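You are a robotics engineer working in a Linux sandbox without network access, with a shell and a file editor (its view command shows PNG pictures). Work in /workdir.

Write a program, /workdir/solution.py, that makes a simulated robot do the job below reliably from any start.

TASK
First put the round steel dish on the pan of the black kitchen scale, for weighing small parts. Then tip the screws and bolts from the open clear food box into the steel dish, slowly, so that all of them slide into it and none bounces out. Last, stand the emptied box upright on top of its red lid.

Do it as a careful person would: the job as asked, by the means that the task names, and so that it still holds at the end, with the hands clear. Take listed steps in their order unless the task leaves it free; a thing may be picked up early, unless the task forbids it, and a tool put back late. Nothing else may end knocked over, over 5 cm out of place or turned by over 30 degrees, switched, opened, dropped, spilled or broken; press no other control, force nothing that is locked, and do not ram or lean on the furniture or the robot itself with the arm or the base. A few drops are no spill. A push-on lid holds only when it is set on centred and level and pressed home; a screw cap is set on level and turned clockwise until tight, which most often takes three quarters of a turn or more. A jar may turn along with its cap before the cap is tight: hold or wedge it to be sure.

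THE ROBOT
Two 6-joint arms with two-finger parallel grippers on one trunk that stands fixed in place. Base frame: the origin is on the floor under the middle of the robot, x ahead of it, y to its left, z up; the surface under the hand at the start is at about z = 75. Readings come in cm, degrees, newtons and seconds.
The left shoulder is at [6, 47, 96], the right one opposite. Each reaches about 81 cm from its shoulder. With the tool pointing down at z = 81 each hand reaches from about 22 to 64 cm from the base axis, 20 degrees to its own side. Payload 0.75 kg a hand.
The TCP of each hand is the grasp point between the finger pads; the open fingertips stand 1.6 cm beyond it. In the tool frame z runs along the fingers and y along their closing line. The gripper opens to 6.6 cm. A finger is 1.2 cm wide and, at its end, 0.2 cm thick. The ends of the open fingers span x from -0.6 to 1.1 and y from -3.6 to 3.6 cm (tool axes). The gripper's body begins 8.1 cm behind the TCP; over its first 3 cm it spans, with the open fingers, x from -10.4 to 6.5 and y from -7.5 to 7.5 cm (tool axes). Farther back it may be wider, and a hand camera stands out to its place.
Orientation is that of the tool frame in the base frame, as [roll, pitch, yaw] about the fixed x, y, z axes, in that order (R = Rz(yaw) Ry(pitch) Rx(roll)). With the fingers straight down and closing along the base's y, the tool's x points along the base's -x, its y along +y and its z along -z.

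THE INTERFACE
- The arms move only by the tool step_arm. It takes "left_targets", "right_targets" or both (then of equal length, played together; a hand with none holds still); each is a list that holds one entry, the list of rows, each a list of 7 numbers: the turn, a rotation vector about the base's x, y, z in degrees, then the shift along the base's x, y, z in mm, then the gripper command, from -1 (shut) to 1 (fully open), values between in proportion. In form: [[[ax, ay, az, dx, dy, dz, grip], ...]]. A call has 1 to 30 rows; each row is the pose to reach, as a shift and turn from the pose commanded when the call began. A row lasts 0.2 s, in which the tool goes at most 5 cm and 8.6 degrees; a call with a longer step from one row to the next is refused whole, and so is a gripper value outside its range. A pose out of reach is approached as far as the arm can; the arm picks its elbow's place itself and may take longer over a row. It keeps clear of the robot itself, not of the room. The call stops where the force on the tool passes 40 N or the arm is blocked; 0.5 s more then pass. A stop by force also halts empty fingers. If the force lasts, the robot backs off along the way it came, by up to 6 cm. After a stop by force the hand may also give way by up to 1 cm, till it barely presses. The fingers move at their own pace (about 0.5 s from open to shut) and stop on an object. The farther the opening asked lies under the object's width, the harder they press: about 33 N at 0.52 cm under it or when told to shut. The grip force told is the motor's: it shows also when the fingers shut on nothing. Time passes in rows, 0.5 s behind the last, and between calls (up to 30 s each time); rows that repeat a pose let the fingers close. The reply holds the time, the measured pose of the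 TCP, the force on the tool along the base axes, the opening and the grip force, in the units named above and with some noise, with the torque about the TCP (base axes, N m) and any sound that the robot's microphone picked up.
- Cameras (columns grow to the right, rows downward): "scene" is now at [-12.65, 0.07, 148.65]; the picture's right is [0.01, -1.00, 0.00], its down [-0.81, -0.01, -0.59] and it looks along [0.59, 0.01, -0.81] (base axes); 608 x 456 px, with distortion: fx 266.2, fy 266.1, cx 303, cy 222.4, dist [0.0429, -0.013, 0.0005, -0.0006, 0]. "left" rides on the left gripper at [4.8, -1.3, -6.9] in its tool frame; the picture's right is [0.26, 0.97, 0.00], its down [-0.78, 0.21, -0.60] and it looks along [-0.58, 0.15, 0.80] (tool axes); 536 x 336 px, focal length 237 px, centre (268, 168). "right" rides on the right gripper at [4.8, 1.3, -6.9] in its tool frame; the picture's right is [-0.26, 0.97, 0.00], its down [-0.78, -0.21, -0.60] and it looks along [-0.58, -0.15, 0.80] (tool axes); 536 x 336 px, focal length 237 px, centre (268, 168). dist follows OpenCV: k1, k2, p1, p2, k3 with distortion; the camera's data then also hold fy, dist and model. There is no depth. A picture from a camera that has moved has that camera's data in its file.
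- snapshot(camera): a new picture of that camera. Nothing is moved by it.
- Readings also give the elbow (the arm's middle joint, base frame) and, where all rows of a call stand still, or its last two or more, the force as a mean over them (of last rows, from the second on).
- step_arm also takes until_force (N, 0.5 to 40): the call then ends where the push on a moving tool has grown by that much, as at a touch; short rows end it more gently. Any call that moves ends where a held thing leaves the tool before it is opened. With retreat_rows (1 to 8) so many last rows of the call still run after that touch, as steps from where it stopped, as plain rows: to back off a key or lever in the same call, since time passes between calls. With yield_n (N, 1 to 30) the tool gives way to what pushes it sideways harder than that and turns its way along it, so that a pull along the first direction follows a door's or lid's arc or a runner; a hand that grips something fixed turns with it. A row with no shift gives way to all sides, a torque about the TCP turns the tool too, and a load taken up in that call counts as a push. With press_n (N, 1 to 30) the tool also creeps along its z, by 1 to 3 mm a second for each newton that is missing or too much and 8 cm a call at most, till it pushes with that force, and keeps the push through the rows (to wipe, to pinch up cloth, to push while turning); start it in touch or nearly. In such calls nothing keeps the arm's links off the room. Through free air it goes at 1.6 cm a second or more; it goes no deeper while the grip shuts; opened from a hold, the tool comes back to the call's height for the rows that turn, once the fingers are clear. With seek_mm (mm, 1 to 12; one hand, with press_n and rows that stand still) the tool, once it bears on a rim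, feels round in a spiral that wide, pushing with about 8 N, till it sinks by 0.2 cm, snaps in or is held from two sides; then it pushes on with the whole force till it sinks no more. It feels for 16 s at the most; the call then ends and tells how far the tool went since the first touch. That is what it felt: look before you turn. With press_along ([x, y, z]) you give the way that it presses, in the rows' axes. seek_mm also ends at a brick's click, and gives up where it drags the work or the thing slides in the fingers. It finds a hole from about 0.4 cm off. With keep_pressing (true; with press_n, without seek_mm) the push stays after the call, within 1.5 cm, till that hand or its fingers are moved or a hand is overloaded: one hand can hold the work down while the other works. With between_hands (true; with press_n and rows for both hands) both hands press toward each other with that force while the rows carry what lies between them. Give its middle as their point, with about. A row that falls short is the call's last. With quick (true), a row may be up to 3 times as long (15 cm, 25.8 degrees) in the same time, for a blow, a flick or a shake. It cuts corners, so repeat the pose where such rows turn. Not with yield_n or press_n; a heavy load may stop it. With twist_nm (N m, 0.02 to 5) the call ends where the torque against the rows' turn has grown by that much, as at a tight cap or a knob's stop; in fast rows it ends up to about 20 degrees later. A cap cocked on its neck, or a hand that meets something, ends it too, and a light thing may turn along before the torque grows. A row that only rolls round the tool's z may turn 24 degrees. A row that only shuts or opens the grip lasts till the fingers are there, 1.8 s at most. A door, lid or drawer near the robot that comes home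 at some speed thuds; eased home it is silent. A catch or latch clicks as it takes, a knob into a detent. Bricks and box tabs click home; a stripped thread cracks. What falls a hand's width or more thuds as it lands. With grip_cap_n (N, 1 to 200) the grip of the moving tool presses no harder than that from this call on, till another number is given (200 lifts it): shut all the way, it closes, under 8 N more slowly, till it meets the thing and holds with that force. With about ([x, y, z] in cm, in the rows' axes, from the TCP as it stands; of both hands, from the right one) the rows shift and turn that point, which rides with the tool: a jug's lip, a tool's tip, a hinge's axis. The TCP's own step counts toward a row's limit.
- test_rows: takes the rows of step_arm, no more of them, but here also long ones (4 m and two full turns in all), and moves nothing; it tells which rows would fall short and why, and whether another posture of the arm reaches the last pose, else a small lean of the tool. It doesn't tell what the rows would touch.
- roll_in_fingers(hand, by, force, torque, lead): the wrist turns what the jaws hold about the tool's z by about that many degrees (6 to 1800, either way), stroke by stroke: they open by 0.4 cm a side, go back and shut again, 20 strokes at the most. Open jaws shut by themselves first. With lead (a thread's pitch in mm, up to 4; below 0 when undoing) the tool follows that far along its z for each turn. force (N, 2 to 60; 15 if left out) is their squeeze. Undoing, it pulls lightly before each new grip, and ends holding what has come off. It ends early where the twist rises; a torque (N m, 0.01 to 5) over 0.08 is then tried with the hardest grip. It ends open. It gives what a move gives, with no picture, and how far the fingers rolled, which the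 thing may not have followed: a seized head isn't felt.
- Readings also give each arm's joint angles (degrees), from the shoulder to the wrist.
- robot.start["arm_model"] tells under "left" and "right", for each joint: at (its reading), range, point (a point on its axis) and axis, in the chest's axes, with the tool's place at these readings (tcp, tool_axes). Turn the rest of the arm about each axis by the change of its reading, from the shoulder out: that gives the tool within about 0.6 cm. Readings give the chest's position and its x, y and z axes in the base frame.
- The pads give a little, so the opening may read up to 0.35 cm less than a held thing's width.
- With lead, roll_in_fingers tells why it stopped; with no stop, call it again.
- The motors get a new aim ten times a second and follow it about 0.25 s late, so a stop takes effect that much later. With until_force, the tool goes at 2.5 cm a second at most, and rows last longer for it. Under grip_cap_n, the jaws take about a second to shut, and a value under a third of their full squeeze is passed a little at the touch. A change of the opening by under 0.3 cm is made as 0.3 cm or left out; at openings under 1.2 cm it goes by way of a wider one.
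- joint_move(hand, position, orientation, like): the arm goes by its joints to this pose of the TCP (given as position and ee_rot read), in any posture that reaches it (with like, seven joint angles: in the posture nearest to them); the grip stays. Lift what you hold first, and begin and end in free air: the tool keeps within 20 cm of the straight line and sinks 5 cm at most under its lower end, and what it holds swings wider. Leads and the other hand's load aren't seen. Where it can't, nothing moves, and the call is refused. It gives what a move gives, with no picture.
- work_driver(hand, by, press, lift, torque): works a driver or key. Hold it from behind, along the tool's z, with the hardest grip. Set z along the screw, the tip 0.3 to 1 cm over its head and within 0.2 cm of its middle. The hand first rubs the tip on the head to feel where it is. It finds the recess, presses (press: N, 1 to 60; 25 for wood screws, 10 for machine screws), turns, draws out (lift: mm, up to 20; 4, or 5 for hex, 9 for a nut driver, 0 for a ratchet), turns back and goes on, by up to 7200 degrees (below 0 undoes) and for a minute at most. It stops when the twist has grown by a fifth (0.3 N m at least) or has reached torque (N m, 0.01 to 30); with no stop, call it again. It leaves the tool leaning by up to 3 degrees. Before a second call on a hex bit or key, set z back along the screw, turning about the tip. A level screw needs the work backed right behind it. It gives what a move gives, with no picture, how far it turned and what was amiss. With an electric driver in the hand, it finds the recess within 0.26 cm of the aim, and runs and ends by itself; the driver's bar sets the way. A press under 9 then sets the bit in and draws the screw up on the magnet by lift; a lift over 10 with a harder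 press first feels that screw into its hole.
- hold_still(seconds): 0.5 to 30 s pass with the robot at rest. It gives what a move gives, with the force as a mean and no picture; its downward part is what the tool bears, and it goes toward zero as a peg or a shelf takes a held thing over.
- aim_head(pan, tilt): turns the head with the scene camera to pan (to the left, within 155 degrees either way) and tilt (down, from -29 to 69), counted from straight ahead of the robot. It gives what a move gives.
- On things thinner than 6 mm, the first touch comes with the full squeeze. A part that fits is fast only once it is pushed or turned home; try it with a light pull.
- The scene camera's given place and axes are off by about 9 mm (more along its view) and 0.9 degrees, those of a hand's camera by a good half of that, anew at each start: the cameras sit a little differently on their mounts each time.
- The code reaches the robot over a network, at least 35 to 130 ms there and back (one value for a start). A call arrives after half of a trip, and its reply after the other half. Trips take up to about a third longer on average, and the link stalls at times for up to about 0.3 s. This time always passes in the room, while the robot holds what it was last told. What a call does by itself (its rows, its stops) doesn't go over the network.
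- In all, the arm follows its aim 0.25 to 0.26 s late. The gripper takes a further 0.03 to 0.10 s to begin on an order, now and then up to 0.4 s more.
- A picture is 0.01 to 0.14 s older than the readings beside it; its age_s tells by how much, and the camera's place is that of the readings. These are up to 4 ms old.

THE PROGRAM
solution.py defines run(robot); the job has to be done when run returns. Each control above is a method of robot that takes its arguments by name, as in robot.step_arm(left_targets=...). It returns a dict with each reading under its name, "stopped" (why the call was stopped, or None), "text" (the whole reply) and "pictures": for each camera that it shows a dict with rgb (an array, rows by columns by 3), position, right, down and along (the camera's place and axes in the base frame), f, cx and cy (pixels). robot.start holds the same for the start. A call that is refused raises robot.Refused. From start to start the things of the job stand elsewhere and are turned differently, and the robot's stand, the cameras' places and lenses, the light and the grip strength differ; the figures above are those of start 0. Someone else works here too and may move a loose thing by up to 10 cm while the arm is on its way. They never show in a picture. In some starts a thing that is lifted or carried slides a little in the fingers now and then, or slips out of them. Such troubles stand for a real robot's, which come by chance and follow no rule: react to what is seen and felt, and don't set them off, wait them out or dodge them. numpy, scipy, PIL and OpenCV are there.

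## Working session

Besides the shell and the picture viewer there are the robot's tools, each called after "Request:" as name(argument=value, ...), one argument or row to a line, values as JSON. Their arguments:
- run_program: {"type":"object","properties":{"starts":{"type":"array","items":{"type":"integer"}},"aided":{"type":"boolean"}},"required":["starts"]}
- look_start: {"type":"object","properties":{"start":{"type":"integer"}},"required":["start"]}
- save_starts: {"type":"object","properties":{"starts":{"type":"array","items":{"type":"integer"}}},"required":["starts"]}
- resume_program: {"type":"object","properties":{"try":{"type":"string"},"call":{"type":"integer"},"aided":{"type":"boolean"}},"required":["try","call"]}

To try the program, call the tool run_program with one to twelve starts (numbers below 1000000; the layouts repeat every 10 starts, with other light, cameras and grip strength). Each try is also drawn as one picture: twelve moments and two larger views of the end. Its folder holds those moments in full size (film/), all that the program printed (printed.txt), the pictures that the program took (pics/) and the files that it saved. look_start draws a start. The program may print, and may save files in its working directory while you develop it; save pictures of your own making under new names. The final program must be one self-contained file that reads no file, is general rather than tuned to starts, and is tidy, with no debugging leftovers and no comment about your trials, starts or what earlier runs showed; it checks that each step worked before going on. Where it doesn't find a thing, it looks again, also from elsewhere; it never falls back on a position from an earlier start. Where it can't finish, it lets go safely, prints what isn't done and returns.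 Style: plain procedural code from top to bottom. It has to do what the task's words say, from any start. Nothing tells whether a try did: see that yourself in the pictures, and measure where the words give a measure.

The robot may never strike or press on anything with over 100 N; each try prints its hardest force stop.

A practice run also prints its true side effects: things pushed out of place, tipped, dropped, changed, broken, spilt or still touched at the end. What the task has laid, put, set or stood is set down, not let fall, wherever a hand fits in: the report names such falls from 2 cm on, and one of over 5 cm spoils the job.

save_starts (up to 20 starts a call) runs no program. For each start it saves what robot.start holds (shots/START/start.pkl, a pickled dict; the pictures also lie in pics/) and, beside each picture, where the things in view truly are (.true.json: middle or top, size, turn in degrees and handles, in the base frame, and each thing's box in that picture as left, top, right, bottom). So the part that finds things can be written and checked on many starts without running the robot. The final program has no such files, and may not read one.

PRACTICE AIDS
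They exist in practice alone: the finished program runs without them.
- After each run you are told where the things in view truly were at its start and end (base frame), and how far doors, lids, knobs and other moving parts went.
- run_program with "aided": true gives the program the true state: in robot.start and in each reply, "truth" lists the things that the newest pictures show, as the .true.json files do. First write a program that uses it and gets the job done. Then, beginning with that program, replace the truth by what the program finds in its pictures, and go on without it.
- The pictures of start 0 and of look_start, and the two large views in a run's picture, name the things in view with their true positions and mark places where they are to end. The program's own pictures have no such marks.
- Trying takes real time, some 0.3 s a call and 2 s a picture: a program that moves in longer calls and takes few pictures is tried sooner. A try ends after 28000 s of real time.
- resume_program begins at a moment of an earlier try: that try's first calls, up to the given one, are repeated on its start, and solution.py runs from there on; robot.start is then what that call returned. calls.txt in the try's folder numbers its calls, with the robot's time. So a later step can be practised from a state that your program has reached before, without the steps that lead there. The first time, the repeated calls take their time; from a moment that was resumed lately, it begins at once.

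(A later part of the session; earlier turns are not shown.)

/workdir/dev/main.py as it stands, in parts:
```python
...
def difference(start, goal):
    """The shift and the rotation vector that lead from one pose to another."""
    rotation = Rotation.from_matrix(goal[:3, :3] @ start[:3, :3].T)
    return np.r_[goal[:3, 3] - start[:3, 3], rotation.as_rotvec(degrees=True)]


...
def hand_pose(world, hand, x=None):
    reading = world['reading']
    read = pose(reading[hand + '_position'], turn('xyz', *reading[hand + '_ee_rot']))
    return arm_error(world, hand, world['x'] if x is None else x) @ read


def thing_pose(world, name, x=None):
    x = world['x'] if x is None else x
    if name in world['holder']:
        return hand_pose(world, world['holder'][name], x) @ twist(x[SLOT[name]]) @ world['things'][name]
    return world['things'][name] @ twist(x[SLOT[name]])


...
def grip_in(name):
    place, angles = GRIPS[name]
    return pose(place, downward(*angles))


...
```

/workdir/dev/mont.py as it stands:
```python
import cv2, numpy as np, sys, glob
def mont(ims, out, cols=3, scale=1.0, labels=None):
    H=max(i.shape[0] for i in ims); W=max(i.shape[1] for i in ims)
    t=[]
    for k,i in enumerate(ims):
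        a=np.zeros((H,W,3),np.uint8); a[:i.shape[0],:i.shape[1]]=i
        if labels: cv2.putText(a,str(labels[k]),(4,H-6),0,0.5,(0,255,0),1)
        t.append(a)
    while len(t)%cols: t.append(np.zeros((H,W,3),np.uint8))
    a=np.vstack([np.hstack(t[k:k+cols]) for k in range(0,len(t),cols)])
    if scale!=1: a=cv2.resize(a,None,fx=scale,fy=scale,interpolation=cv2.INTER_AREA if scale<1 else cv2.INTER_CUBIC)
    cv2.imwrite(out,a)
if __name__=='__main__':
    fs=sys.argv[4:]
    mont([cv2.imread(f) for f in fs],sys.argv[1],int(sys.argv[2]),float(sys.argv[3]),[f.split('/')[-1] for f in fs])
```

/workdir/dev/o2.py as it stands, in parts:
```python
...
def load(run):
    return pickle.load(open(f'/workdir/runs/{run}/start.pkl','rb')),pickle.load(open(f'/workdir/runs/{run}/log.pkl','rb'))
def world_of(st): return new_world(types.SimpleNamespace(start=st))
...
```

```bash
cd /workdir; ls runs/034_start1421 runs/034_start1421/pics | head -120; cat dev/o2.py | head -120; cat dev/v20.py; cat dev/v21.py
```

```text
runs/034_start1421:
calls.txt
film
film.png
pics
printed.txt
solution.py

runs/034_start1421/pics:
000_left.json
000_left.png
000_right.json
000_right.png
000_scene.json
000_scene.png
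010_scene.json
010_scene.png
017_left.json
017_left.png
023_left.json
023_left.png
031_left.json
031_left.png
037_left.json
037_left.png
047_right.json
047_right.png
054_right.json
054_right.png
059_right.json
059_right.png
066_right.json
066_right.png
070_right.json
070_right.png
079_scene.json
079_scene.png
082_scene.json
082_scene.png
085_scene.json
085_scene.png
089_scene.json
089_scene.png
093_scene.json
093_scene.png
109_scene.json
109_scene.png
115_left.json
115_left.png
119_left.json
119_left.png
133_right.json
133_right.png
143_right.json
143_right.png
177_scene.json
177_scene.png
183_right.json
183_right.png
186_right.json
186_right.png
194_scene.json
194_scene.png
197_scene.json
197_scene.png
200_scene.json
200_scene.png
204_scene.json
204_scene.png
207_scene.json
207_scene.png
222_scene.json
222_scene.png
227_left.json
227_left.png
230_left.json
230_left.png
242_right.json
242_right.png
251_right.json
251_right.png
255_right.json
255_right.png
259_right.json
259_right.png
263_right.json
263_right.png
267_right.json
267_right.png
272_right.json
272_right.png
276_right.json
276_right.png
297_right.json
297_right.png
302_right.json
302_right.png
321_scene.json
321_scene.png
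import sys,pickle,time,cv2,numpy as np,types,copy
sys.path.insert(0,'/workdir/dev')
import main
from main import *
from mont import mont
np.set_printoptions(precision=2,suppress=True,linewidth=200)
NAME={'scale':'kitchen scale','lid':'lid','dish':'steel parts dish','box':'food box'}
HALF={'scale':.9,'lid':1.3,'dish':2.1,'box':3.05}
def load(run):
    return pickle.load(open(f'/workdir/runs/{run}/start.pkl','rb')),pickle.load(open(f'/workdir/runs/{run}/log.pkl','rb'))
def world_of(st): return new_world(types.SimpleNamespace(start=st))
def truth(e,name):
    t=e.get('truth')
    if not t: return None
    t=t['things'] if isinstance(t,dict) else t
    a=t; t=[x for x in t if x['name']==NAME.get(name,name)]
    if not t and name=='scale': t=[dict(centre=np.array(x['top'])-[1.8,0,.9]) for x in a if x['name']=='kitchen scale pan']
    return t[0] if t else None
def centre(w,name): return (thing_pose(w,name)@[0,0,HALF[name],1])[:3]
def err(w,e,name):
    t=truth(e,name)
    return centre(w,name)-t['centre'] if t and name in w['things'] else np.full(3,np.nan)
def tc(L,e,name):
    i=[k for k,x in enumerate(L) if x is e][0]
    for x in sorted(range(len(L)),key=lambda k:abs(k-i)):
        t=truth(L[x],name)
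        if t: return np.array(t['centre'])
def clone(w): return dict(w,**{k:w[k].copy() for k in ('x','P','things','holder')})
def view_of(w,e):
    w['reading']=e['r']; return read_picture(w,e['cam'],e['pic'])
def overlay(w,view,names,s=1):
    im=view['rgb'][...,::-1].copy()
    if s!=1: im=cv2.resize(im,None,fx=s,fy=s,interpolation=cv2.INTER_CUBIC)
    for name in names:
        if name not in w['things']: continue
        _,uv,_,shown=outline(view,name,seen_pose(w,view,name,w['x']),80)
        shown=shown>0
        for k,u in zip(np.nonzero(shown)[0],uv[shown]):
            cv2.circle(im,tuple(np.rint(((u+.5)*s-.5)*16).astype(int)),12,[(0,255,0),(255,0,255),(0,0,255),(255,255,0),(255,0,0)][k//80],-1,cv2.LINE_AA,4)
    return im
RUNS=['007_start%d'%k for k in (10,12,13,14,15,16)]+['006_start%d'%k for k in (7,8,9,11)]
def pmap(f,xs):
    from multiprocessing import Pool
    cv2.setNumThreads(1)
    with Pool(2) as p: return p.map(f,xs,1)
# replays the pictures of the unaided try 032_start201; joint angles are solved from the camera poses
import sys,json; sys.path.insert(0,'/workdir/dev')
from o2 import *
st,L=load('033_start201'); w=world_of(st); D='/workdir/runs/032_start201/pics/'
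def campose(p): return pose(p['position'],Rotation.from_matrix(np.transpose([p['right'],p['down'],p['along']])).as_matrix())
def view(n,like):
    cam=n[4:]; pic={k:np.array(v) if isinstance(v,list) else v for k,v in json.load(open(D+n+'.json')).items()}; pic['rgb']=cv2.imread(D+n+'.png')[...,::-1].copy()
    e=L[like]; r=dict(e['r']); w['reading']=r
    if cam!='scene':
        a=joint_angles(w,cam); G=campose(pic)@inv(campose(e['pic']))@model_pose(w,cam,a)
        for _ in range(8): a=a+np.linalg.solve(jacobian(w,cam,a),difference(model_pose(w,cam,a),G))
        j=np.array(r[cam+'_joint angles']); j[JOINTS]=a; r[cam+'_joint angles']=j
    return read_picture(w,cam,pic)
def show(n,r): print(n,r,'scale',centre(w,'scale')[:2]-(40,-1),'lid',centre(w,'lid')[:2]-(57,19.9),'dish',centre(w,'dish')[:2])
v=view('010_scene',0); show('010',[locate(w,v,n,True) for n in SHAPES])
for i,n in enumerate('017_left 023_left 031_left 037_left 047_right 054_right 059_right'.split()): show(n,[x[0] for x in observe(w,view(n,i+1),list(SHAPES))])
import main as M
oq=M.quality; Q=[]
def q(*a): Q.append(round(oq(*a),2)); return Q[-1]
M.quality=q; T=[]
for n in '066_right 070_right 073_right 077_right 082_right'.split():
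    Q.clear(); v=view(n,8); r=locate(w,v,'dish'); show(n,(r,*map(float,Q))); T.append(cv2.resize(overlay(w,v,['dish']),None,fx=.6,fy=.6,interpolation=cv2.INTER_AREA))
cv2.imwrite('/workdir/m.png',np.hstack(T))
for n in '090_scene 093_scene 096_scene'.split(): show(n,locate(w,view(n,10),'scale'))
believe_standing(w,'dish',seat(w,'dish'),1); v=view('122_scene',15); show('122',[locate(w,v,n,True) for n in SHAPES])
# replays the pictures of the unaided try 032_start201; joint angles are solved from the camera poses
import sys,json; sys.path.insert(0,'/workdir/dev')
from o2 import *
st,L=load('033_start201'); w=world_of(st); D='/workdir/runs/032_start201/pics/'
def campose(p): return pose(p['position'],Rotation.from_matrix(np.transpose([p['right'],p['down'],p['along']])).as_matrix())
def view(n,like):
    cam=n[4:]; pic={k:np.array(v) if isinstance(v,list) else v for k,v in json.load(open(D+n+'.json')).items()}; pic['rgb']=cv2.imread(D+n+'.png')[...,::-1].copy()
    e=L[like]; r=dict(e['r']); w['reading']=r
    if cam!='scene':
        a=joint_angles(w,cam); G=campose(pic)@inv(campose(e['pic']))@model_pose(w,cam,a)
        for _ in range(8): a=a+np.linalg.solve(jacobian(w,cam,a),difference(model_pose(w,cam,a),G))
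        j=np.array(r[cam+'_joint angles']); j[JOINTS]=a; r[cam+'_joint angles']=j
    return read_picture(w,cam,pic)
def show(n,r): print(n,r,'scale',centre(w,'scale')[:2]-(40,-1),'lid',centre(w,'lid')[:2]-(57,19.9),'dish',centre(w,'dish')[:2])

import main as M
oq=M.quality; Q=[]
def q(*a): Q.append(oq(*a)); return Q[-1]
M.quality=q
N='010_scene 017_left 023_left 031_left 037_left 047_right 054_right 059_right'.split()
for src in('032','033'):
  for seed in range(3):
    w.update(world_of(st)); w['random']=np.random.default_rng(seed); T=[]; out=[]
    for i,n in enumerate(N):
        v=view(n,i) if src=='032' else view_of(w,L[i]); Q.clear()
        if i==0: [locate(w,v,n,True) for n in SHAPES]; continue
        observe(w,v,list(SHAPES)); out.append(' '.join('%.0f'%(100*max(0,x)) for x in Q)+' (%.1f)'%(centre(w,'scale')[0]-40))
        if i<5: T.append(cv2.resize(overlay(w,v,list(SHAPES)),None,fx=.72,fy=.72,interpolation=cv2.INTER_AREA))
    print(src,seed,' | '.join(out),w['x'][:6].round(1))
    if seed==0: cv2.imwrite(f'/workdir/m{src}.png',np.hstack(T))
```

View /workdir/runs/034_start1421/film.png

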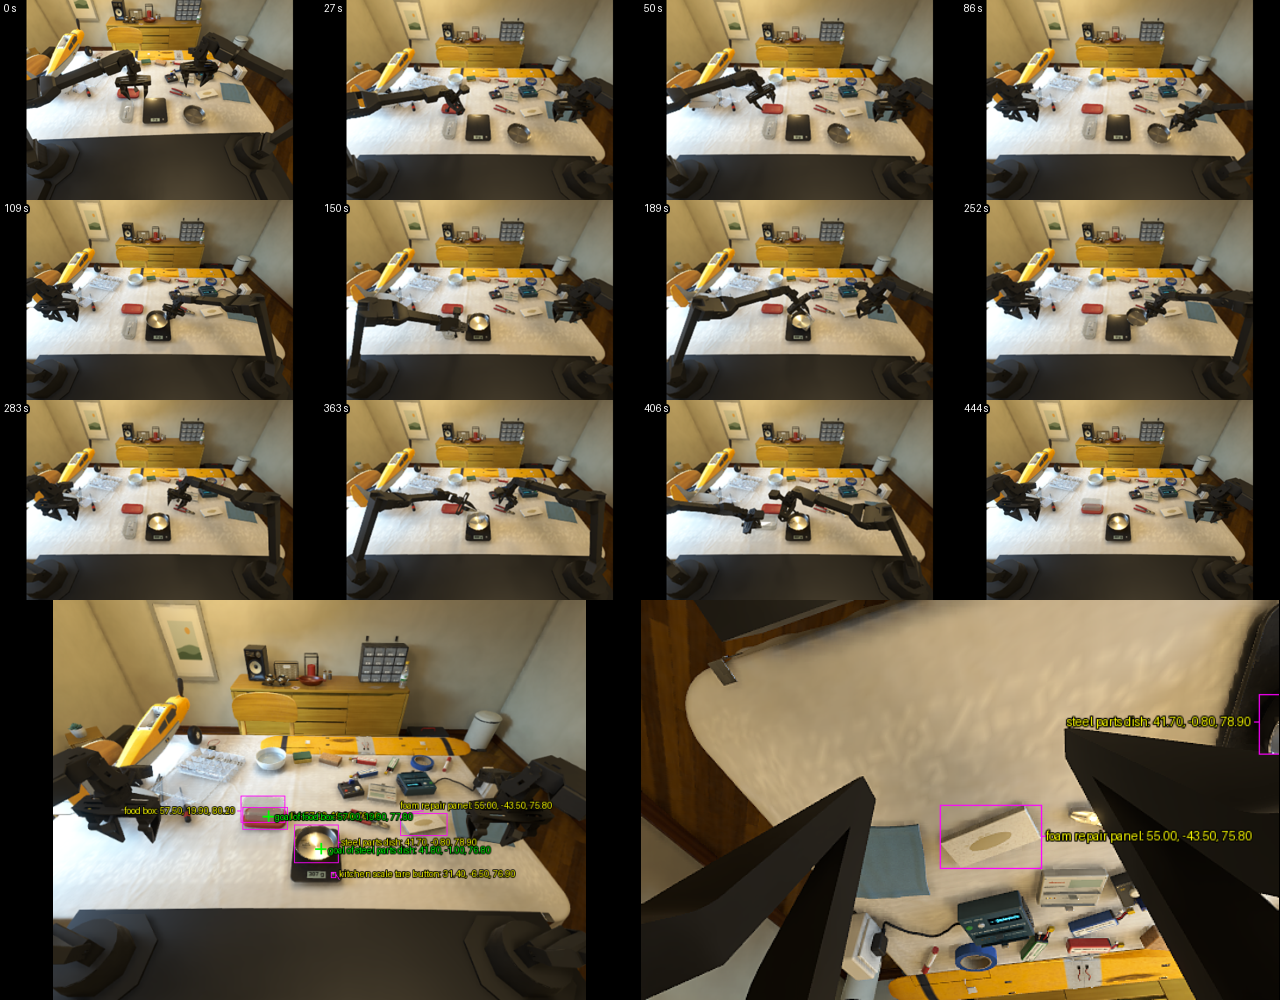

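```bash
cd /workdir; python3 -c "
import cv2,numpy as np
D='runs/034_start1421/pics/'
def c(n):
    im=cv2.imread(D+n+'.png')
    if 'scene' in n: im=im[215:335,200:392]
    return cv2.resize(im,(536,336),interpolation=cv2.INTER_CUBIC)
N=['109_scene','133_right','143_right','177_scene','222_scene','251_right']
I=[cv2.putText(c(n),n,(5,20),0,.6,(0,255,0),2) for n in N]
cv2.imwrite('m.png',np.vstack([np.hstack(I[:3]),np.hstack(I[3:])]))
"; sed -n 105,180p runs/034_start1421/calls.txt | cut -c1-100 | awk 'NR%3==0'
```

```text
107 161.0 s step_arm
110 165.0 s hold_still
113 169.9 s step_arm
116 176.8 s step_arm
119 180.3 s snapshot
122 185.3 s step_arm
125 191.2 s step_arm
128 196.9 s step_arm
131 202.9 s step_arm
134 206.5 s step_arm
137 211.2 s step_arm
140 215.8 s step_arm
143 220.7 s step_arm
146 224.4 s step_arm
149 226.6 s snapshot
152 237.8 s step_arm
155 241.4 s step_arm
158 245.3 s step_arm
161 250.1 s step_arm
164 253.4 s snapshot
167 256.6 s snapshot
170 259.7 s snapshot
173 264.5 s hold_still
176 267.9 s hold_still
179 271.6 s step_arm
```

View /workdir/m.png

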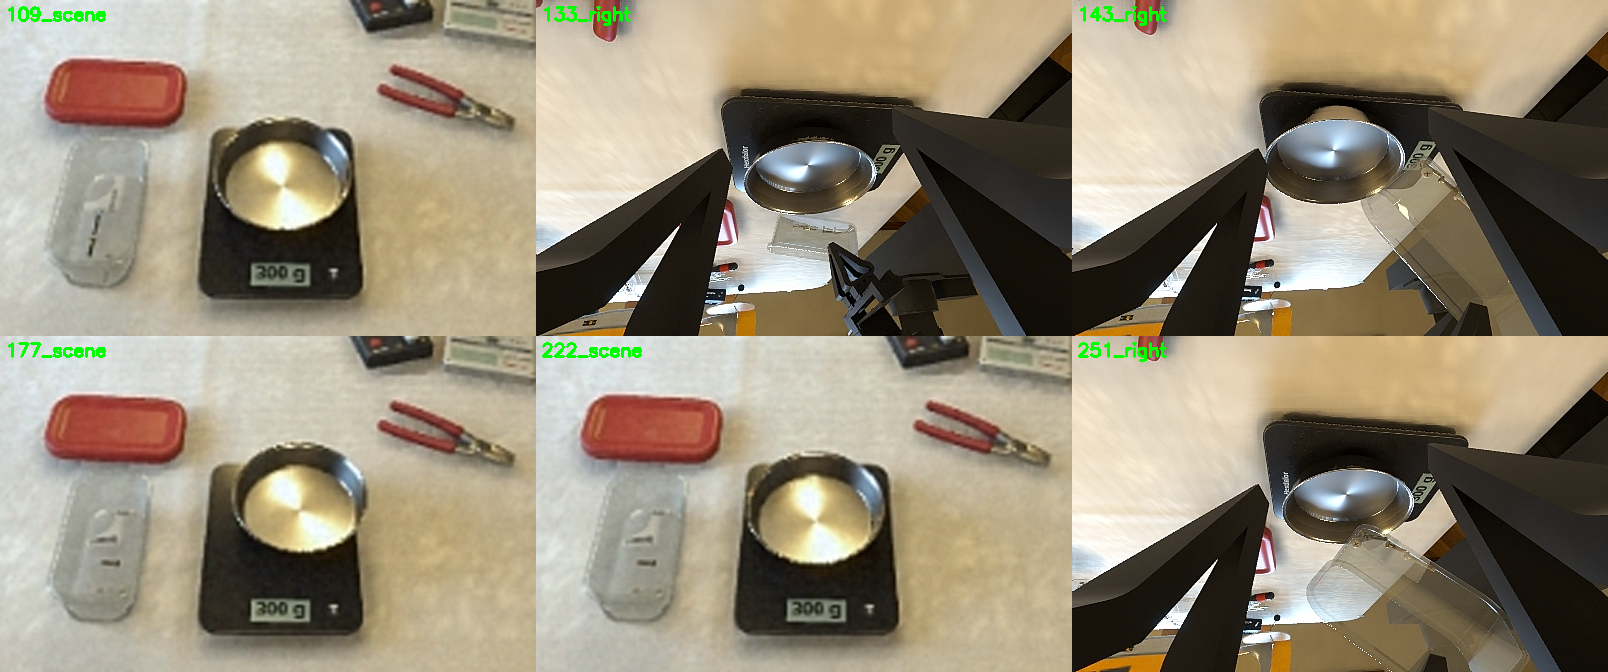

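```bash
cd /workdir; python3 -c "
import cv2,numpy as np
def c(D,n):
    im=cv2.imread('runs/'+D+'/pics/'+n+'.png')[100:336,150:490]
    im=np.uint8(255*(im/255.)**.7)
    return cv2.putText(cv2.resize(im,None,fx=1.9,fy=1.9,interpolation=cv2.INTER_CUBIC),D[4:]+' '+n,(5,20),0,.6,(0,255,0),2)
D='034_start1421'
I=[c(D,n) for n in ['133_right','143_right','242_right','251_right']]
cv2.imwrite('m.png',np.vstack([np.hstack(I[:2]),np.hstack(I[2:])]))
"; ls runs/032_start201/pics/*.png | xargs -n1 basename | tr '\n' ' '; cat dev/solution_wrap.py dev/wrap.py
```

```text
000_left.png 000_right.png 000_scene.png 010_scene.png 017_left.png 023_left.png 031_left.png 037_left.png 047_right.png 054_right.png 059_right.png 066_right.png 070_right.png 073_right.png 077_right.png 082_right.png 090_scene.png 093_scene.png 096_scene.png 100_scene.png 104_scene.png 122_scene.png 128_left.png 131_left.png 142_right.png 151_right.png 185_scene.png 190_left.png 194_left.png 198_left.png 210_right.png 219_right.png 249_scene.png 254_left.png 260_left.png 266_left.png 271_left.png 280_right.png 286_right.png 290_right.png 298_left.png 303_left.png 314_right.png 323_right.png 326_right.png 330_right.png 335_right.png 339_right.png 343_right.png 347_right.png 368_right.png 374_right.png 393_scene.png import sys; sys.path.insert(0,'/workdir/dev')
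import importlib, wrap, faults
def run(robot): wrap.run(robot, importlib.reload(faults).pick())
import sys,os,pickle,time,importlib,traceback
sys.path.insert(0,'/workdir/dev')
import numpy as np
np.set_printoptions(precision=1,suppress=True,linewidth=200)
import main
NAME={'scale':'kitchen scale','lid':'lid','dish':'steel parts dish','box':'food box'}
HALF={'scale':.9,'lid':1.3,'dish':2.1,'box':3.05}
def run(robot,tweak=None):
    importlib.reload(main); M=main
    F=open('log.txt','w'); L=[]; S={'truth':None,'q':[],'calls':0}
    pickle.dump({k:v for k,v in robot.start.items() if k!='pictures'},open('start.pkl','wb'))
    def P(*a): print(*a,file=F,flush=True)
    def things():
        t=S['truth']; return (t['things'] if isinstance(t,dict) else t) or []
    def tr(n):
        t=[x for x in things() if x['name']==NAME[n]]
        return t[0] if t else None
    def state(w,n):
        if n not in w['things']: return n+' ?'
        T=M.thing_pose(w,n); c=(T@[0,0,HALF[n],1])[:3]; t=tr(n); tilt=np.degrees(np.arccos(min(1,T[2,2])))
        return f"{n} {c} h{M.heading(T):.0f} t{tilt:.0f}"+(f" ERR {c-t['centre']} true t{t['tilt']} low {t['foot_top_z'][0]}" if t else '')
    def stack(): return [f.name for f in traceback.extract_stack() if f.filename.endswith('main.py') and f.name not in('run','do_job','<listcomp>','<genexpr>','<lambda>')]
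    def look(w,cam):
        w['reading']=robot.hold_still(seconds=.5); r=robot.snapshot(camera=cam); S['truth']=r.get('truth'); S['calls']+=2
        tag='/'.join(stack())
        L.append(dict(tag=tag,cam=cam,pic=dict(r['pictures'][cam]),r={k:v for k,v in w['reading'].items() if k!='pictures'},truth=S['truth'],
            w={k:w[k].copy() for k in('x','P','things','holder')}))
        P(f"#{len(L)-1} call {S['calls']} t{w['reading']['time_s']} LOOK {cam} {tag}")
        return M.read_picture(w,cam,r['pictures'][cam])
    M.look=look
    oq=M.quality
    def quality(w,v,n,x):
        q=oq(w,v,n,x); S['q'].append(f'{n[0]}{q*100:.0f}'); return q
    M.quality=quality
    def wrapv(fn):
        o=getattr(M,fn)
        def f(w,v,names,*a,**k):
            S['q']=[]; r=o(w,v,names,*a,**k)
            P('    ',fn,r,' '.join(S['q']),'|',' | '.join(state(w,n) for n in([names] if isinstance(names,str) else names)))
            L[-1]['after']={k:w[k].copy() for k in('x','P','things','holder')}
            return r
        setattr(M,fn,f)
    wrapv('observe'); wrapv('locate')
    on=M.nudge
    def nudge(w,h,way,count,*a,**o):
        r=on(w,h,way,count,*a,**o); R=w['reading']; S['truth']=R.get('truth'); S['calls']+=1
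        x=[l[:150] for l in R['text'].split('\n') if not l.startswith(('left_','right_','left j','right j','chest','head','time_s'))]
        held=[n for n,hh in w['holder'].items() if hh==h]
        P(f"  c{S['calls']} {h[0]} {(stack()or[''])[0]} {way} n{count} -> {M.hand_pose(w,h)[:3,3]} F{np.array(R[h+'_wrist_force']).round().astype(int)} o{R[h+'_opening']}",*(state(w,n) for n in held),*x)
        if 'pour' in stack() and S['truth']: P('        screws',[x['centre'] for x in things() if x['name'].endswith(('bolt','screw'))])
        return r
    M.nudge=nudge
    osc=M.shows_screws
    def shows(w,v):
        r=osc(w,v); P('     screws seen',r); return r
    M.shows_screws=shows
    if tweak: tweak(M)
    t0=time.time()
    try: M.run(robot)
    finally:
        pickle.dump(L,open('log.pkl','wb')); P('real',time.time()-t0); F.close()
```

View /workdir/m.png

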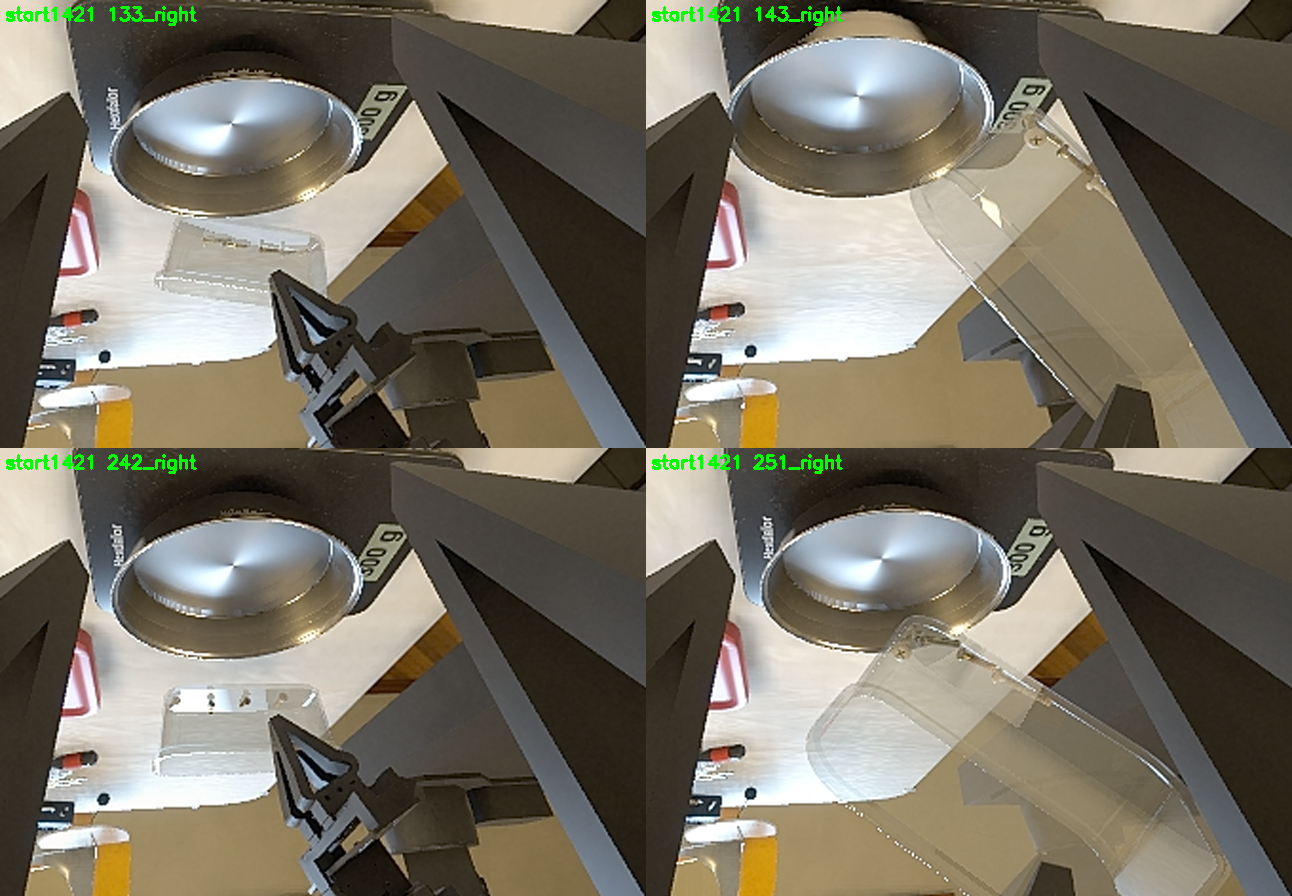

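```bash
cd /workdir; python3 -c "
import cv2,numpy as np
def c(D,n):
    im=cv2.imread('runs/'+D+'/pics/'+n+'.png')[100:336,150:490]
    im=np.uint8(255*(im/255.)**.7)
    return cv2.putText(cv2.resize(im,None,fx=1.4,fy=1.4,interpolation=cv2.INTER_CUBIC),D[4:]+' '+n,(5,20),0,.6,(0,255,0),2)
D='032_start201'
I=[c(D,n) for n in ['142_right','210_right','314_right','151_right','219_right','323_right']]
cv2.imwrite('m.png',np.vstack([np.hstack(I[:3]),np.hstack(I[3:])]))
"; cp dev/solution_wrap.py solution.py; cat dev/plan.json; cat dev/faults.py; cat dev/brief.py
```

```text
{}
import os,re,traceback,json
import numpy as np
def stack(): return [f.name for f in traceback.extract_stack() if f.filename.endswith('main.py')]
def drop_when(M,name,cond,times=1):
    """split each carry into short bits; let the thing fall once cond(world, stack) holds"""
    on=M.nudge; S={'left':times}
    def nudge(w,h,way,count,*a,**o):
        if not(S['left'] and w['holder'].get(name)==h and np.any(way) and not o and 'make_safe' not in stack()): return on(w,h,way,count,*a,**o)
        n=max(1,int(np.linalg.norm(way[:3])/2.5))
        for i in range(n):
            r=on(w,h,way/n,max(2,count//n),*a,**o)
            if r: return r
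            if cond(w,stack()):
                S['left']-=1
                print('FAULT drop',name,M.thing_pose(w,name)[:3,3].round(1))
                z=[0]*6
                w['robot'].step_arm(**{h+'_targets':[[z+[-.5]]*4]})
                w['reading']=w['robot'].step_arm(**{h+'_targets':[[z+[-1]]*4]})
                return 'the held thing left the tool (injected)'
    M.nudge=nudge
def pos(M,w,n): return M.thing_pose(w,n)[:3,3]
def tilt(M,w,n): return np.degrees(np.arccos(min(1,M.thing_pose(w,n)[2,2])))
def dish_at(d):
    return lambda M: drop_when(M,'dish',lambda w,s:('set_on_seat' in s or 'bring_over_pan' in s) and abs(pos(M,w,'dish')[1]-pos(M,w,'scale')[1])<d)
def box_lift(M): drop_when(M,'box',lambda w,s:'pick_up' in s and pos(M,w,'box')[2]>78.5)
def box_high(M): drop_when(M,'box',lambda w,s:'pour' in s and pos(M,w,'box')[2]>81.5)
def box_tilt(t): return lambda M: drop_when(M,'box',lambda w,s:'pour' in s and tilt(M,w,'box')>t)
def box_back(t): return lambda M: drop_when(M,'box',lambda w,s:'is_empty' in s and tilt(M,w,'box')<t)
def box_to_lid(d): return lambda M: drop_when(M,'box',lambda w,s:'set_on_seat' in s and abs(pos(M,w,'box')[0]-pos(M,w,'lid')[0])<d)
def abort_at(t):
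    def tw(M):
        oc=M.carry; S=[1]
        def carry(w,n,*a,**k):
            oc(w,n,*a,**k)
            if S and 'pour' in stack() and tilt(M,w,'box')>t: S.pop(); raise M.Setback('injected')
        M.carry=carry
    return tw
def short_pour(t):
    def tw(M):
        op,opp=M.pour,M.pouring_pose; S=[1]
        def pour(w):
            if S: S.pop(); M.pouring_pose=lambda w,a,h:opp(w,min(a,t),h)
            op(w); M.pouring_pose=opp
        M.pour=pour
    return tw
def blind(M):
    ol=M.locate; S={('survey','dish'),('survey','box'),('survey','scale'),('survey','lid'),('close_in','dish'),('close_in','box'),('set_on_seat','lid')}
    def locate(w,v,n,*a,**k):
        key=(stack()[-1],n)
        if key in S: S.discard(key); print('FAULT blind',key); return False
        return ol(w,v,n,*a,**k)
    M.locate=locate
def pick():
    plan=json.load(open('/workdir/dev/plan.json'))
    m=re.search(r'start(\d+)',os.getcwd())
    if m: what=plan.get(m.group(1))
    else: what=None; print('cwd',os.getcwd())
    print('scenario',what)
    return eval(what) if what else None
def shifted(M):
    """the belief is put off by 9 cm, as if the thing had been moved"""
    op,os_=M.pick_up,M.set_on_seat; S={'box':(-4,8),'scale':(5,-7),'lid':(-6,6.5)}
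    def off(w,n):
        if n in S: w['things'][n]=M.pose((*S.pop(n),0))@w['things'][n]; print('FAULT shifted',n)
    def pick_up(w,n): off(w,n); op(w,n)
    def set_on_seat(w,n,*a): off(w,M.SEATS[n][0]); os_(w,n,*a)
    M.pick_up,M.set_on_seat=pick_up,set_on_seat
import sys,re
# prints the chosen parts of a log compactly
run,pat=sys.argv[1],sys.argv[2]
for l in open(f'/workdir/runs/{run}/log.txt'):
    if re.search(pat,l):
        l=re.sub(r'\[\s+','[',re.sub(r' +',' ',l.rstrip())); l=re.sub(r'\. ',' ',l).replace('.]',']').replace('-0 ','0 ')
        print(l[:int(sys.argv[3]) if len(sys.argv)>3 else 200])
```

View /workdir/m.png

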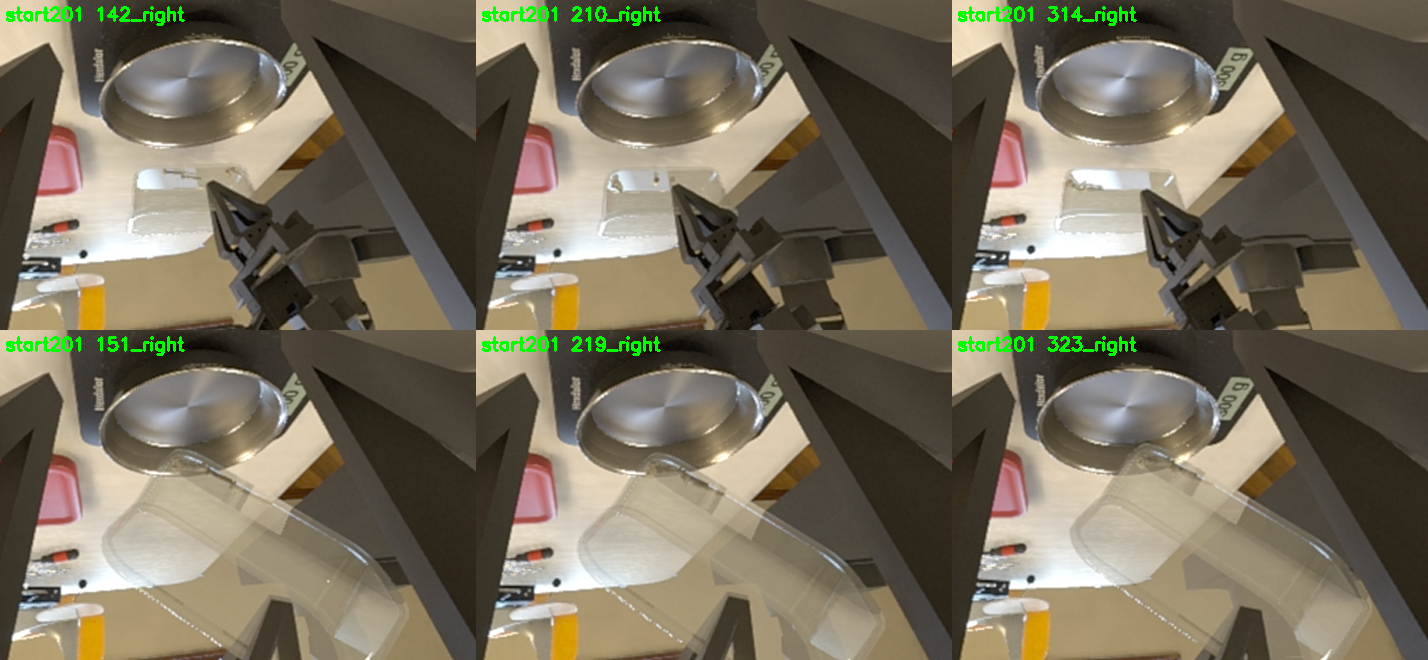

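Request:
run_program(
  starts=[1421],
  aided=true,
)

```text
start 1421: the program ran to its end; ended at 291 s after 180 calls; force stops 0; side effects: none; picture: runs/035_start1421/film.png
truly, at the start (base frame, cm): steel parts dish middle [33.8, -27.7, 77.1], turned 20.0 degrees; kitchen scale pan top [41.8, -1.0, 76.8], turned -90.0 degrees; food box middle [38.0, 18.0, 78.0], turned 0.0 degrees; steel bolt middle [38.3, 19.2, 75.6], turned -90.0 degrees; brass bolt middle [35.2, 19.2, 75.6], turned -90.0 degrees; nylon wing screw middle [41.0, 18.0, 75.7], turned -90.0 degrees; nylon wing screw middle [32.6, 17.1, 75.7], turned -90.0 degrees; lid middle [57.0, 19.9, 76.3], turned -90.0 degrees; kitchen scale tare button middle [31.4, -6.5, 76.9], slid to -0.0 (shut 0.0, open 0.2); kitchen scale middle [40.0, -1.0, 75.9], turned -90.0 degrees; pliers middle [55.8, -21.7, 75.8], turned -118.0 degrees
truly, at the end (base frame, cm): steel parts dish middle [41.7, -0.9, 78.9], turned 24.0 degrees; kitchen scale pan top [41.8, -1.0, 76.8], turned -90.0 degrees; food box middle [57.3, 19.9, 80.1], turned -90.0 degrees; steel bolt middle [41.2, 3.2, 78.5], turned 18.0 degrees; brass bolt middle [46.0, 1.3, 78.5], turned -7.0 degrees; nylon wing screw middle [45.1, -1.8, 78.5], turned -91.0 degrees; nylon wing screw middle [44.4, 1.2, 78.5], turned 100.0 degrees; lid middle [57.0, 19.9, 76.3], turned -90.0 degrees; foam repair panel middle [55.0, -43.5, 75.8], turned -76.0 degrees; kitchen scale tare button middle [31.4, -6.5, 76.9], slid to -0.0 (shut 0.0, open 0.2)
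truly, parts that move: kitchen scale tare button slides from 0 (shut) to 2 (open) mm: -0 at the start, -0 to -0 on the way, -0 at the end; servo tester knob turns from -120 (shut) to 120 (open) degrees: -120 at the start, -120 to -120 on the way, -120 at the end; servo tester power button slides from 0 (shut) to 2 (open) mm: -0 at the start, -0 to -0 on the way, -0 at the end; servo arm turns from -60 (shut) to 60 (open) degrees: -60 at the start, -60 to -60 on the way, -60 at the end; compartment box lid turns from 0 (shut) to 181 (open) degrees: 181 at the start, 181 to 181 on the way, 181 at the end
scenario None
Done.
```

```bash
cd /workdir; export OMP_NUM_THREADS=1; ls -d runs/*/log.pkl | sed 's/runs.//; s/.log.pkl//' | tr '\n' ' '; cat > dev/v22.py <<'E'
import sys,glob; sys.path.insert(0,'/workdir/dev')
from o2 import *
for f in sorted(glob.glob('/workdir/runs/*/log.pkl')):
    run=f.split('/')[-2]
    if run[:3]<sys.argv[1] or 'start' not in run: continue
    try: st,L=load(run)
    except Exception: continue
    out=[]
    for e in L:
        if 'after' in e and 'box' in e['after']['holder'] and e['tag'].startswith('pour'):
            w=world_of(st); w.update(e['after']); w['reading']=e['r']
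            d=difference(np.eye(4),inv(hand_pose(w,'left'))@thing_pose(w,'box')@grip_in('box'))
            out.append(d)
    if out:
        o=np.array(out); print(run[:15].ljust(15),' | '.join('%4.1f %4.1f %3.0f'%(d[0],d[2],d[4]) for d in o[[0,min(1,len(o)-1),-1]]))
E
python3 dev/v22.py 012
```

```text
002_start0 003_start0 004_start0 005_start1 005_start2 005_start3 005_start4 005_start5 005_start6 006_start11 006_start7 006_start8 006_start9 007_start10 007_start12 007_start13 007_start14 007_start15 007_start16 008_start11 010_start11 010_start12 010_start14 010_start15 011_start20 011_start21 011_start22 011_start23 011_start24 011_start25 011_start26 011_start27 011_start28 011_start29 012_start30 013_start31 013_start32 013_start33 013_start34 013_start35 013_start36 013_start37 014_start12 015_start40 015_start41 015_start42 015_start43 015_start44 015_start45 015_start46 015_start47 015_start48 015_start49 016_start50 016_start51 016_start52 016_start53 016_start54 016_start55 016_start57 016_start58 016_start59 017_start61 017_start62 017_start64 017_start65 017_start66 017_start68 018_start70 018_start71 018_start72 018_start73 018_start74 018_start75 018_start76 018_start77 018_start78 018_start79 022_start71 022_start72 022_start80 022_start82 022_start83 025_start8887 029_start8887 030_start8887 031_start8887 033_start201 035_start1421 012_start30      0.4  0.8  -0 |  1.4  2.0   6 |  0.2  0.9   9
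013_start31     -0.1 -0.6   1 | -0.4 -0.8   4 | -0.4 -1.2   1
013_start32      0.1 -0.4   0 | -0.1 -0.2   2 | -0.2 -0.1  -1
013_start33     -0.1 -0.1   1 | -0.1 -0.1   1 | -0.1 -0.1   1
013_start34      0.1 -0.3   1 |  0.2  0.0   1 |  0.0 -0.2  -1
013_start35      0.0 -0.4  -1 | -0.1 -0.1   0 | -0.3 -0.1   0
013_start36     -0.0 -0.4   1 |  0.1  0.1   1 | -0.0 -0.0  -0
013_start37      0.2 -0.2  -0 | -0.3 -0.4   2 | -0.6 -0.7   3
014_start12     -0.1  0.1   1 | -0.3  0.0   1 | -0.8  0.2   0
015_start40      0.1 -0.3   0 | -0.4 -0.3  -0 | -0.6  0.2  -3
015_start41     -0.1  0.0   0 | -0.1  0.0   0 | -0.1  0.0   0
015_start42      0.0 -0.6  -1 |  0.0 -0.6  -1 |  0.0 -0.6  -1
015_start43     -0.3 -0.5  -0 | -0.1  0.1   1 |  0.0 -0.2   1
015_start44     -0.1 -0.6  -0 | -0.2 -0.1   1 | -0.3 -0.3  -2
015_start45      0.1  0.1   1 |  0.3  0.7   6 |  0.0  0.2   9
015_start46      0.2 -0.5   0 |  0.0 -0.1   1 | -0.4 -0.7  -3
015_start47     -0.2 -0.1  -1 | -0.1 -0.1   0 | -0.4 -0.3  -0
015_start48     -0.3 -0.7   0 |  0.1 -0.3   1 |  0.1 -0.4  -1
015_start49      0.4 -0.4   1 |  0.2 -0.3   2 | -0.4 -1.2   3
016_start50      0.1 -0.1  -1 |  0.3 -0.2   2 |  0.1  0.4  -3
016_start52     -0.1 -0.4   0 | -0.2 -0.3   2 | -0.0 -0.4  -2
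016_start53     -0.1 -0.3  -0 | -0.1 -0.3  -0 | -0.1 -0.3  -0
016_start54      0.1 -0.1   1 | -0.1 -0.0   3 | -0.1 -0.1  -1
016_start55     -0.3 -0.0   1 | -0.1  0.1   0 | -0.3 -0.4  -1
016_start57      0.1 -0.4   0 |  0.0 -0.8   2 | -0.1 -0.8   0
016_start58      0.2 -0.6   0 |  0.2 -0.6   0 | -0.0 -0.3  -0
016_start59      0.1 -0.7  -0 | -0.1 -0.4  -0 | -0.1 -0.8  -2
017_start61      0.3 -0.3   2 |  0.1 -0.2   1 | -0.1 -1.0  -2
017_start62     -0.1 -0.5  -0 | -0.1 -0.4   0 | -0.1 -0.6  -2
017_start64     -0.3 -0.5  -0 | -0.2 -0.2  -0 | -0.4 -0.6  -2
017_start65      0.5 -0.4  -0 | -0.1 -0.4   3 | -0.2 -0.5   3
017_start66      0.2 -0.4   0 |  0.2  0.1  -0 |  0.0 -0.4  -2
017_start68      0.9 -1.3  -0 |  0.9 -1.3  -0 | -0.2 -0.6  -3
018_start70     -0.1 -0.5   1 | -0.2 -0.2   0 | -0.2 -0.6  -2
018_start71     -0.7 -0.3   1 | -0.3 -0.3   2 | -0.7 -0.1  -0
018_start72     -0.2 -0.2   0 | -0.1 -0.0   2 | -0.1  0.0  -2
018_start73      0.3 -0.6  -0 |  0.4 -0.2   1 |  0.2 -0.4   2
018_start74      0.0  0.1   8 |  0.2  0.5   9 | -0.0  0.3   7
018_start75     -0.2 -0.6   0 | -0.2 -0.2  -0 | -0.2 -0.4  -1
018_start76      0.2  0.4   3 |  0.2  0.4   5 |  0.2  0.3   2
018_start77      0.4  0.3   7 |  0.2  0.7   8 | -0.1  0.2   7
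018_start78     -0.2 -0.7   0 | -0.2 -0.5   1 | -0.2 -0.9  -1
018_start79     -0.1 -0.8   0 | -0.2 -0.6   1 | -0.2 -0.8  -3
022_start71     -0.2 -0.7   1 |  0.0 -0.3   1 | -0.3 -0.4  -0
022_start72      0.3 -0.2   0 |  0.4  0.2  -0 |  0.1  0.3  -1
022_start80      0.2 -0.5   1 | -0.6 -0.5   4 | -1.0 -1.6  -1
022_start82      0.2 -0.6   0 | -0.1 -0.6   3 |  0.0 -0.6  -2
022_start83     -0.1 -0.0   0 |  0.3  0.2   0 |  0.1  0.3   1
025_start8887    0.1 -0.0   0 | -0.2  0.1  -0 | -0.3 -0.3  -1
033_start201    -0.5 -0.7   1 | -0.1 -0.3   1 | -0.1 -0.6  -0
035_start1421   -0.0 -0.3   1 | -0.1 -0.3   4 | -0.4 -0.1   3
```

```bash
cd /workdir; export OMP_NUM_THREADS=1; python3 dev/v21.py; python3 -c "
import cv2,numpy as np
a,b=cv2.imread('m032.png'),cv2.imread('m033.png'); cv2.imwrite('m.png',np.vstack([a,b]))"; python3 dev/brief.py 033_start201 'observe|locate' 330 | head -8
```

```text
032 0 15 37 0 20 (2.7) | 28 46 11 9 (2.5) | 12 0 0 16 (2.5) | 22 13 0 37 (2.0) | 54 55 0 35 (1.3) | 27 0 51 30 (1.6) | 30 0 42 18 (1.6) [-0.   0.1  0.2  4.7 -1.4  2.1]
032 1 29 39 0 22 (2.4) | 36 37 16 8 (1.5) | 10 0 0 14 (1.5) | 25 12 0 39 (0.9) | 59 63 0 37 (0.6) | 29 0 52 30 (0.9) | 25 0 50 19 (0.9) [-0.2  0.7 -0.1  5.1 -1.1  1.6]
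032 2 25 36 0 22 (2.8) | 28 50 6 9 (2.5) | 11 0 0 26 (1.2) | 19 15 0 37 (1.4) | 49 54 0 37 (0.7) | 24 0 51 32 (1.1) | 32 0 49 16 (1.2) [-0.5 -0.7 -0.4  5.4  0.4  1.6]
033 0 24 52 0 28 (1.7) | 57 52 31 17 (1.0) | 52 56 30 28 (0.2) | 46 67 0 35 (-0.2) | 57 64 0 45 (-0.1) | 58 0 32 34 (-0.1) | 43 0 46 26 (-0.2) [-2.2  0.6 -1.4  6.4  1.5  0.9]
033 1 32 49 0 21 (1.9) | 56 49 38 14 (1.0) | 40 56 26 27 (0.0) | 57 67 0 36 (-0.1) | 57 65 0 43 (-0.0) | 57 0 35 35 (-0.0) | 45 0 43 26 (-0.1) [-2.2  0.1 -1.   6.5  1.2  0.6]
033 2 36 50 0 25 (1.9) | 54 53 21 20 (1.5) | 18 37 0 27 (0.4) | 57 66 0 36 (0.3) | 60 64 0 44 (0.2) | 55 0 22 36 (0.3) | 37 0 51 27 (0.4) [-2.5  0.4 -1.4  6.4  1.3  0.6]
 locate True s47 s44 s45 | scale [42.8 -1.2 75.9] h0 t0
 locate True l66 l66 l65 | lid [59 19.2 76.5] h-90 t3 ERR [2 -0.7 0.2] true t3 low 75.0
 locate True d46 d21 d14 | dish [35.5 -28.1 77.1] h0 t0 ERR [1.7 -0.4 0 ] true t0 low 75.0
 locate True b34 b33 b34 | box [39.6 17.5 78.1] h2 t0 ERR [1.6 -0.5 0.1] true t0 low 75.0
 observe ['lid', 'box'] s24 l52 d0 b28 | scale [41.7 -1 75.9] h0 t0 ERR [1.7 0 0 ] true t0 low 75.0 | lid [58.4 20 76.5] h-90 t5 ERR [1.4 0.1 0.2] true t3 low 75.0 | dish [34.9 -28.1 77.1] h0 t0 ERR [1.1 -0.4 0 ] true t0 low 75.0 | box [38.9 17.9 78.1] h2 t0 ERR [0.9 -0.1 0.1] true t0 low 75.0
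 observe ['scale', 'lid', 'dish'] s57 l52 d31 b17 | scale [41 -1.3 75.9] h0 t0 ERR [1 -0.3 0 ] true t0 low 75.0 | lid [57.6 19.7 76.5] h-89 t4 ERR [0.6 -0.2 0.2] true t3 low 75.0 | dish [34.7 -28.4 77.1] h0 t0 ERR [0.9 -0.7 0 ] true t0 low 75.0 | box [38.2 17.6 78.1] h2 t0 ERR [0.2 -0.4 0.1] true t0 low 75.0
 observe ['scale', 'lid', 'dish', 'box'] s52 l56 d30 b28 | scale [40.2 -0.9 75.9] h1 t0 ERR [0.2 0.1 0 ] true t0 low 75.0 | lid [56.9 20.2 76.2] h-89 t4 ERR [-0.1 0.3 -0.1] true t3 low 75.0 | dish [34.2 -28 77.1] h0 t0 ERR [0.4 -0.3 0 ] true t0 low 75.0 | box [37.5 17.8 78.1] h2 t0 ERR [-0.5 -0.2 0.1] true t0 low 75.0
 observe ['scale', 'lid', 'box'] s46 l67 d0 b35 | scale [39.8 -1.5 75.9] h1 t0 ERR [-0.2 -0.5 0 ] true t0 low 75.0 | lid [56.6 19.6 76.4] h-89 t4 ERR [-0.4 -0.3 0.1] true t3 low 75.0 | dish [33.7 -28.7 77.1] h0 t0 ERR [-0.1 -1 0 ] true t0 low 75.0 | box [37.4 17.3 78.1] h2 t0 ERR [-0.6 -0.7 0.1] true t0 low 75.0
```

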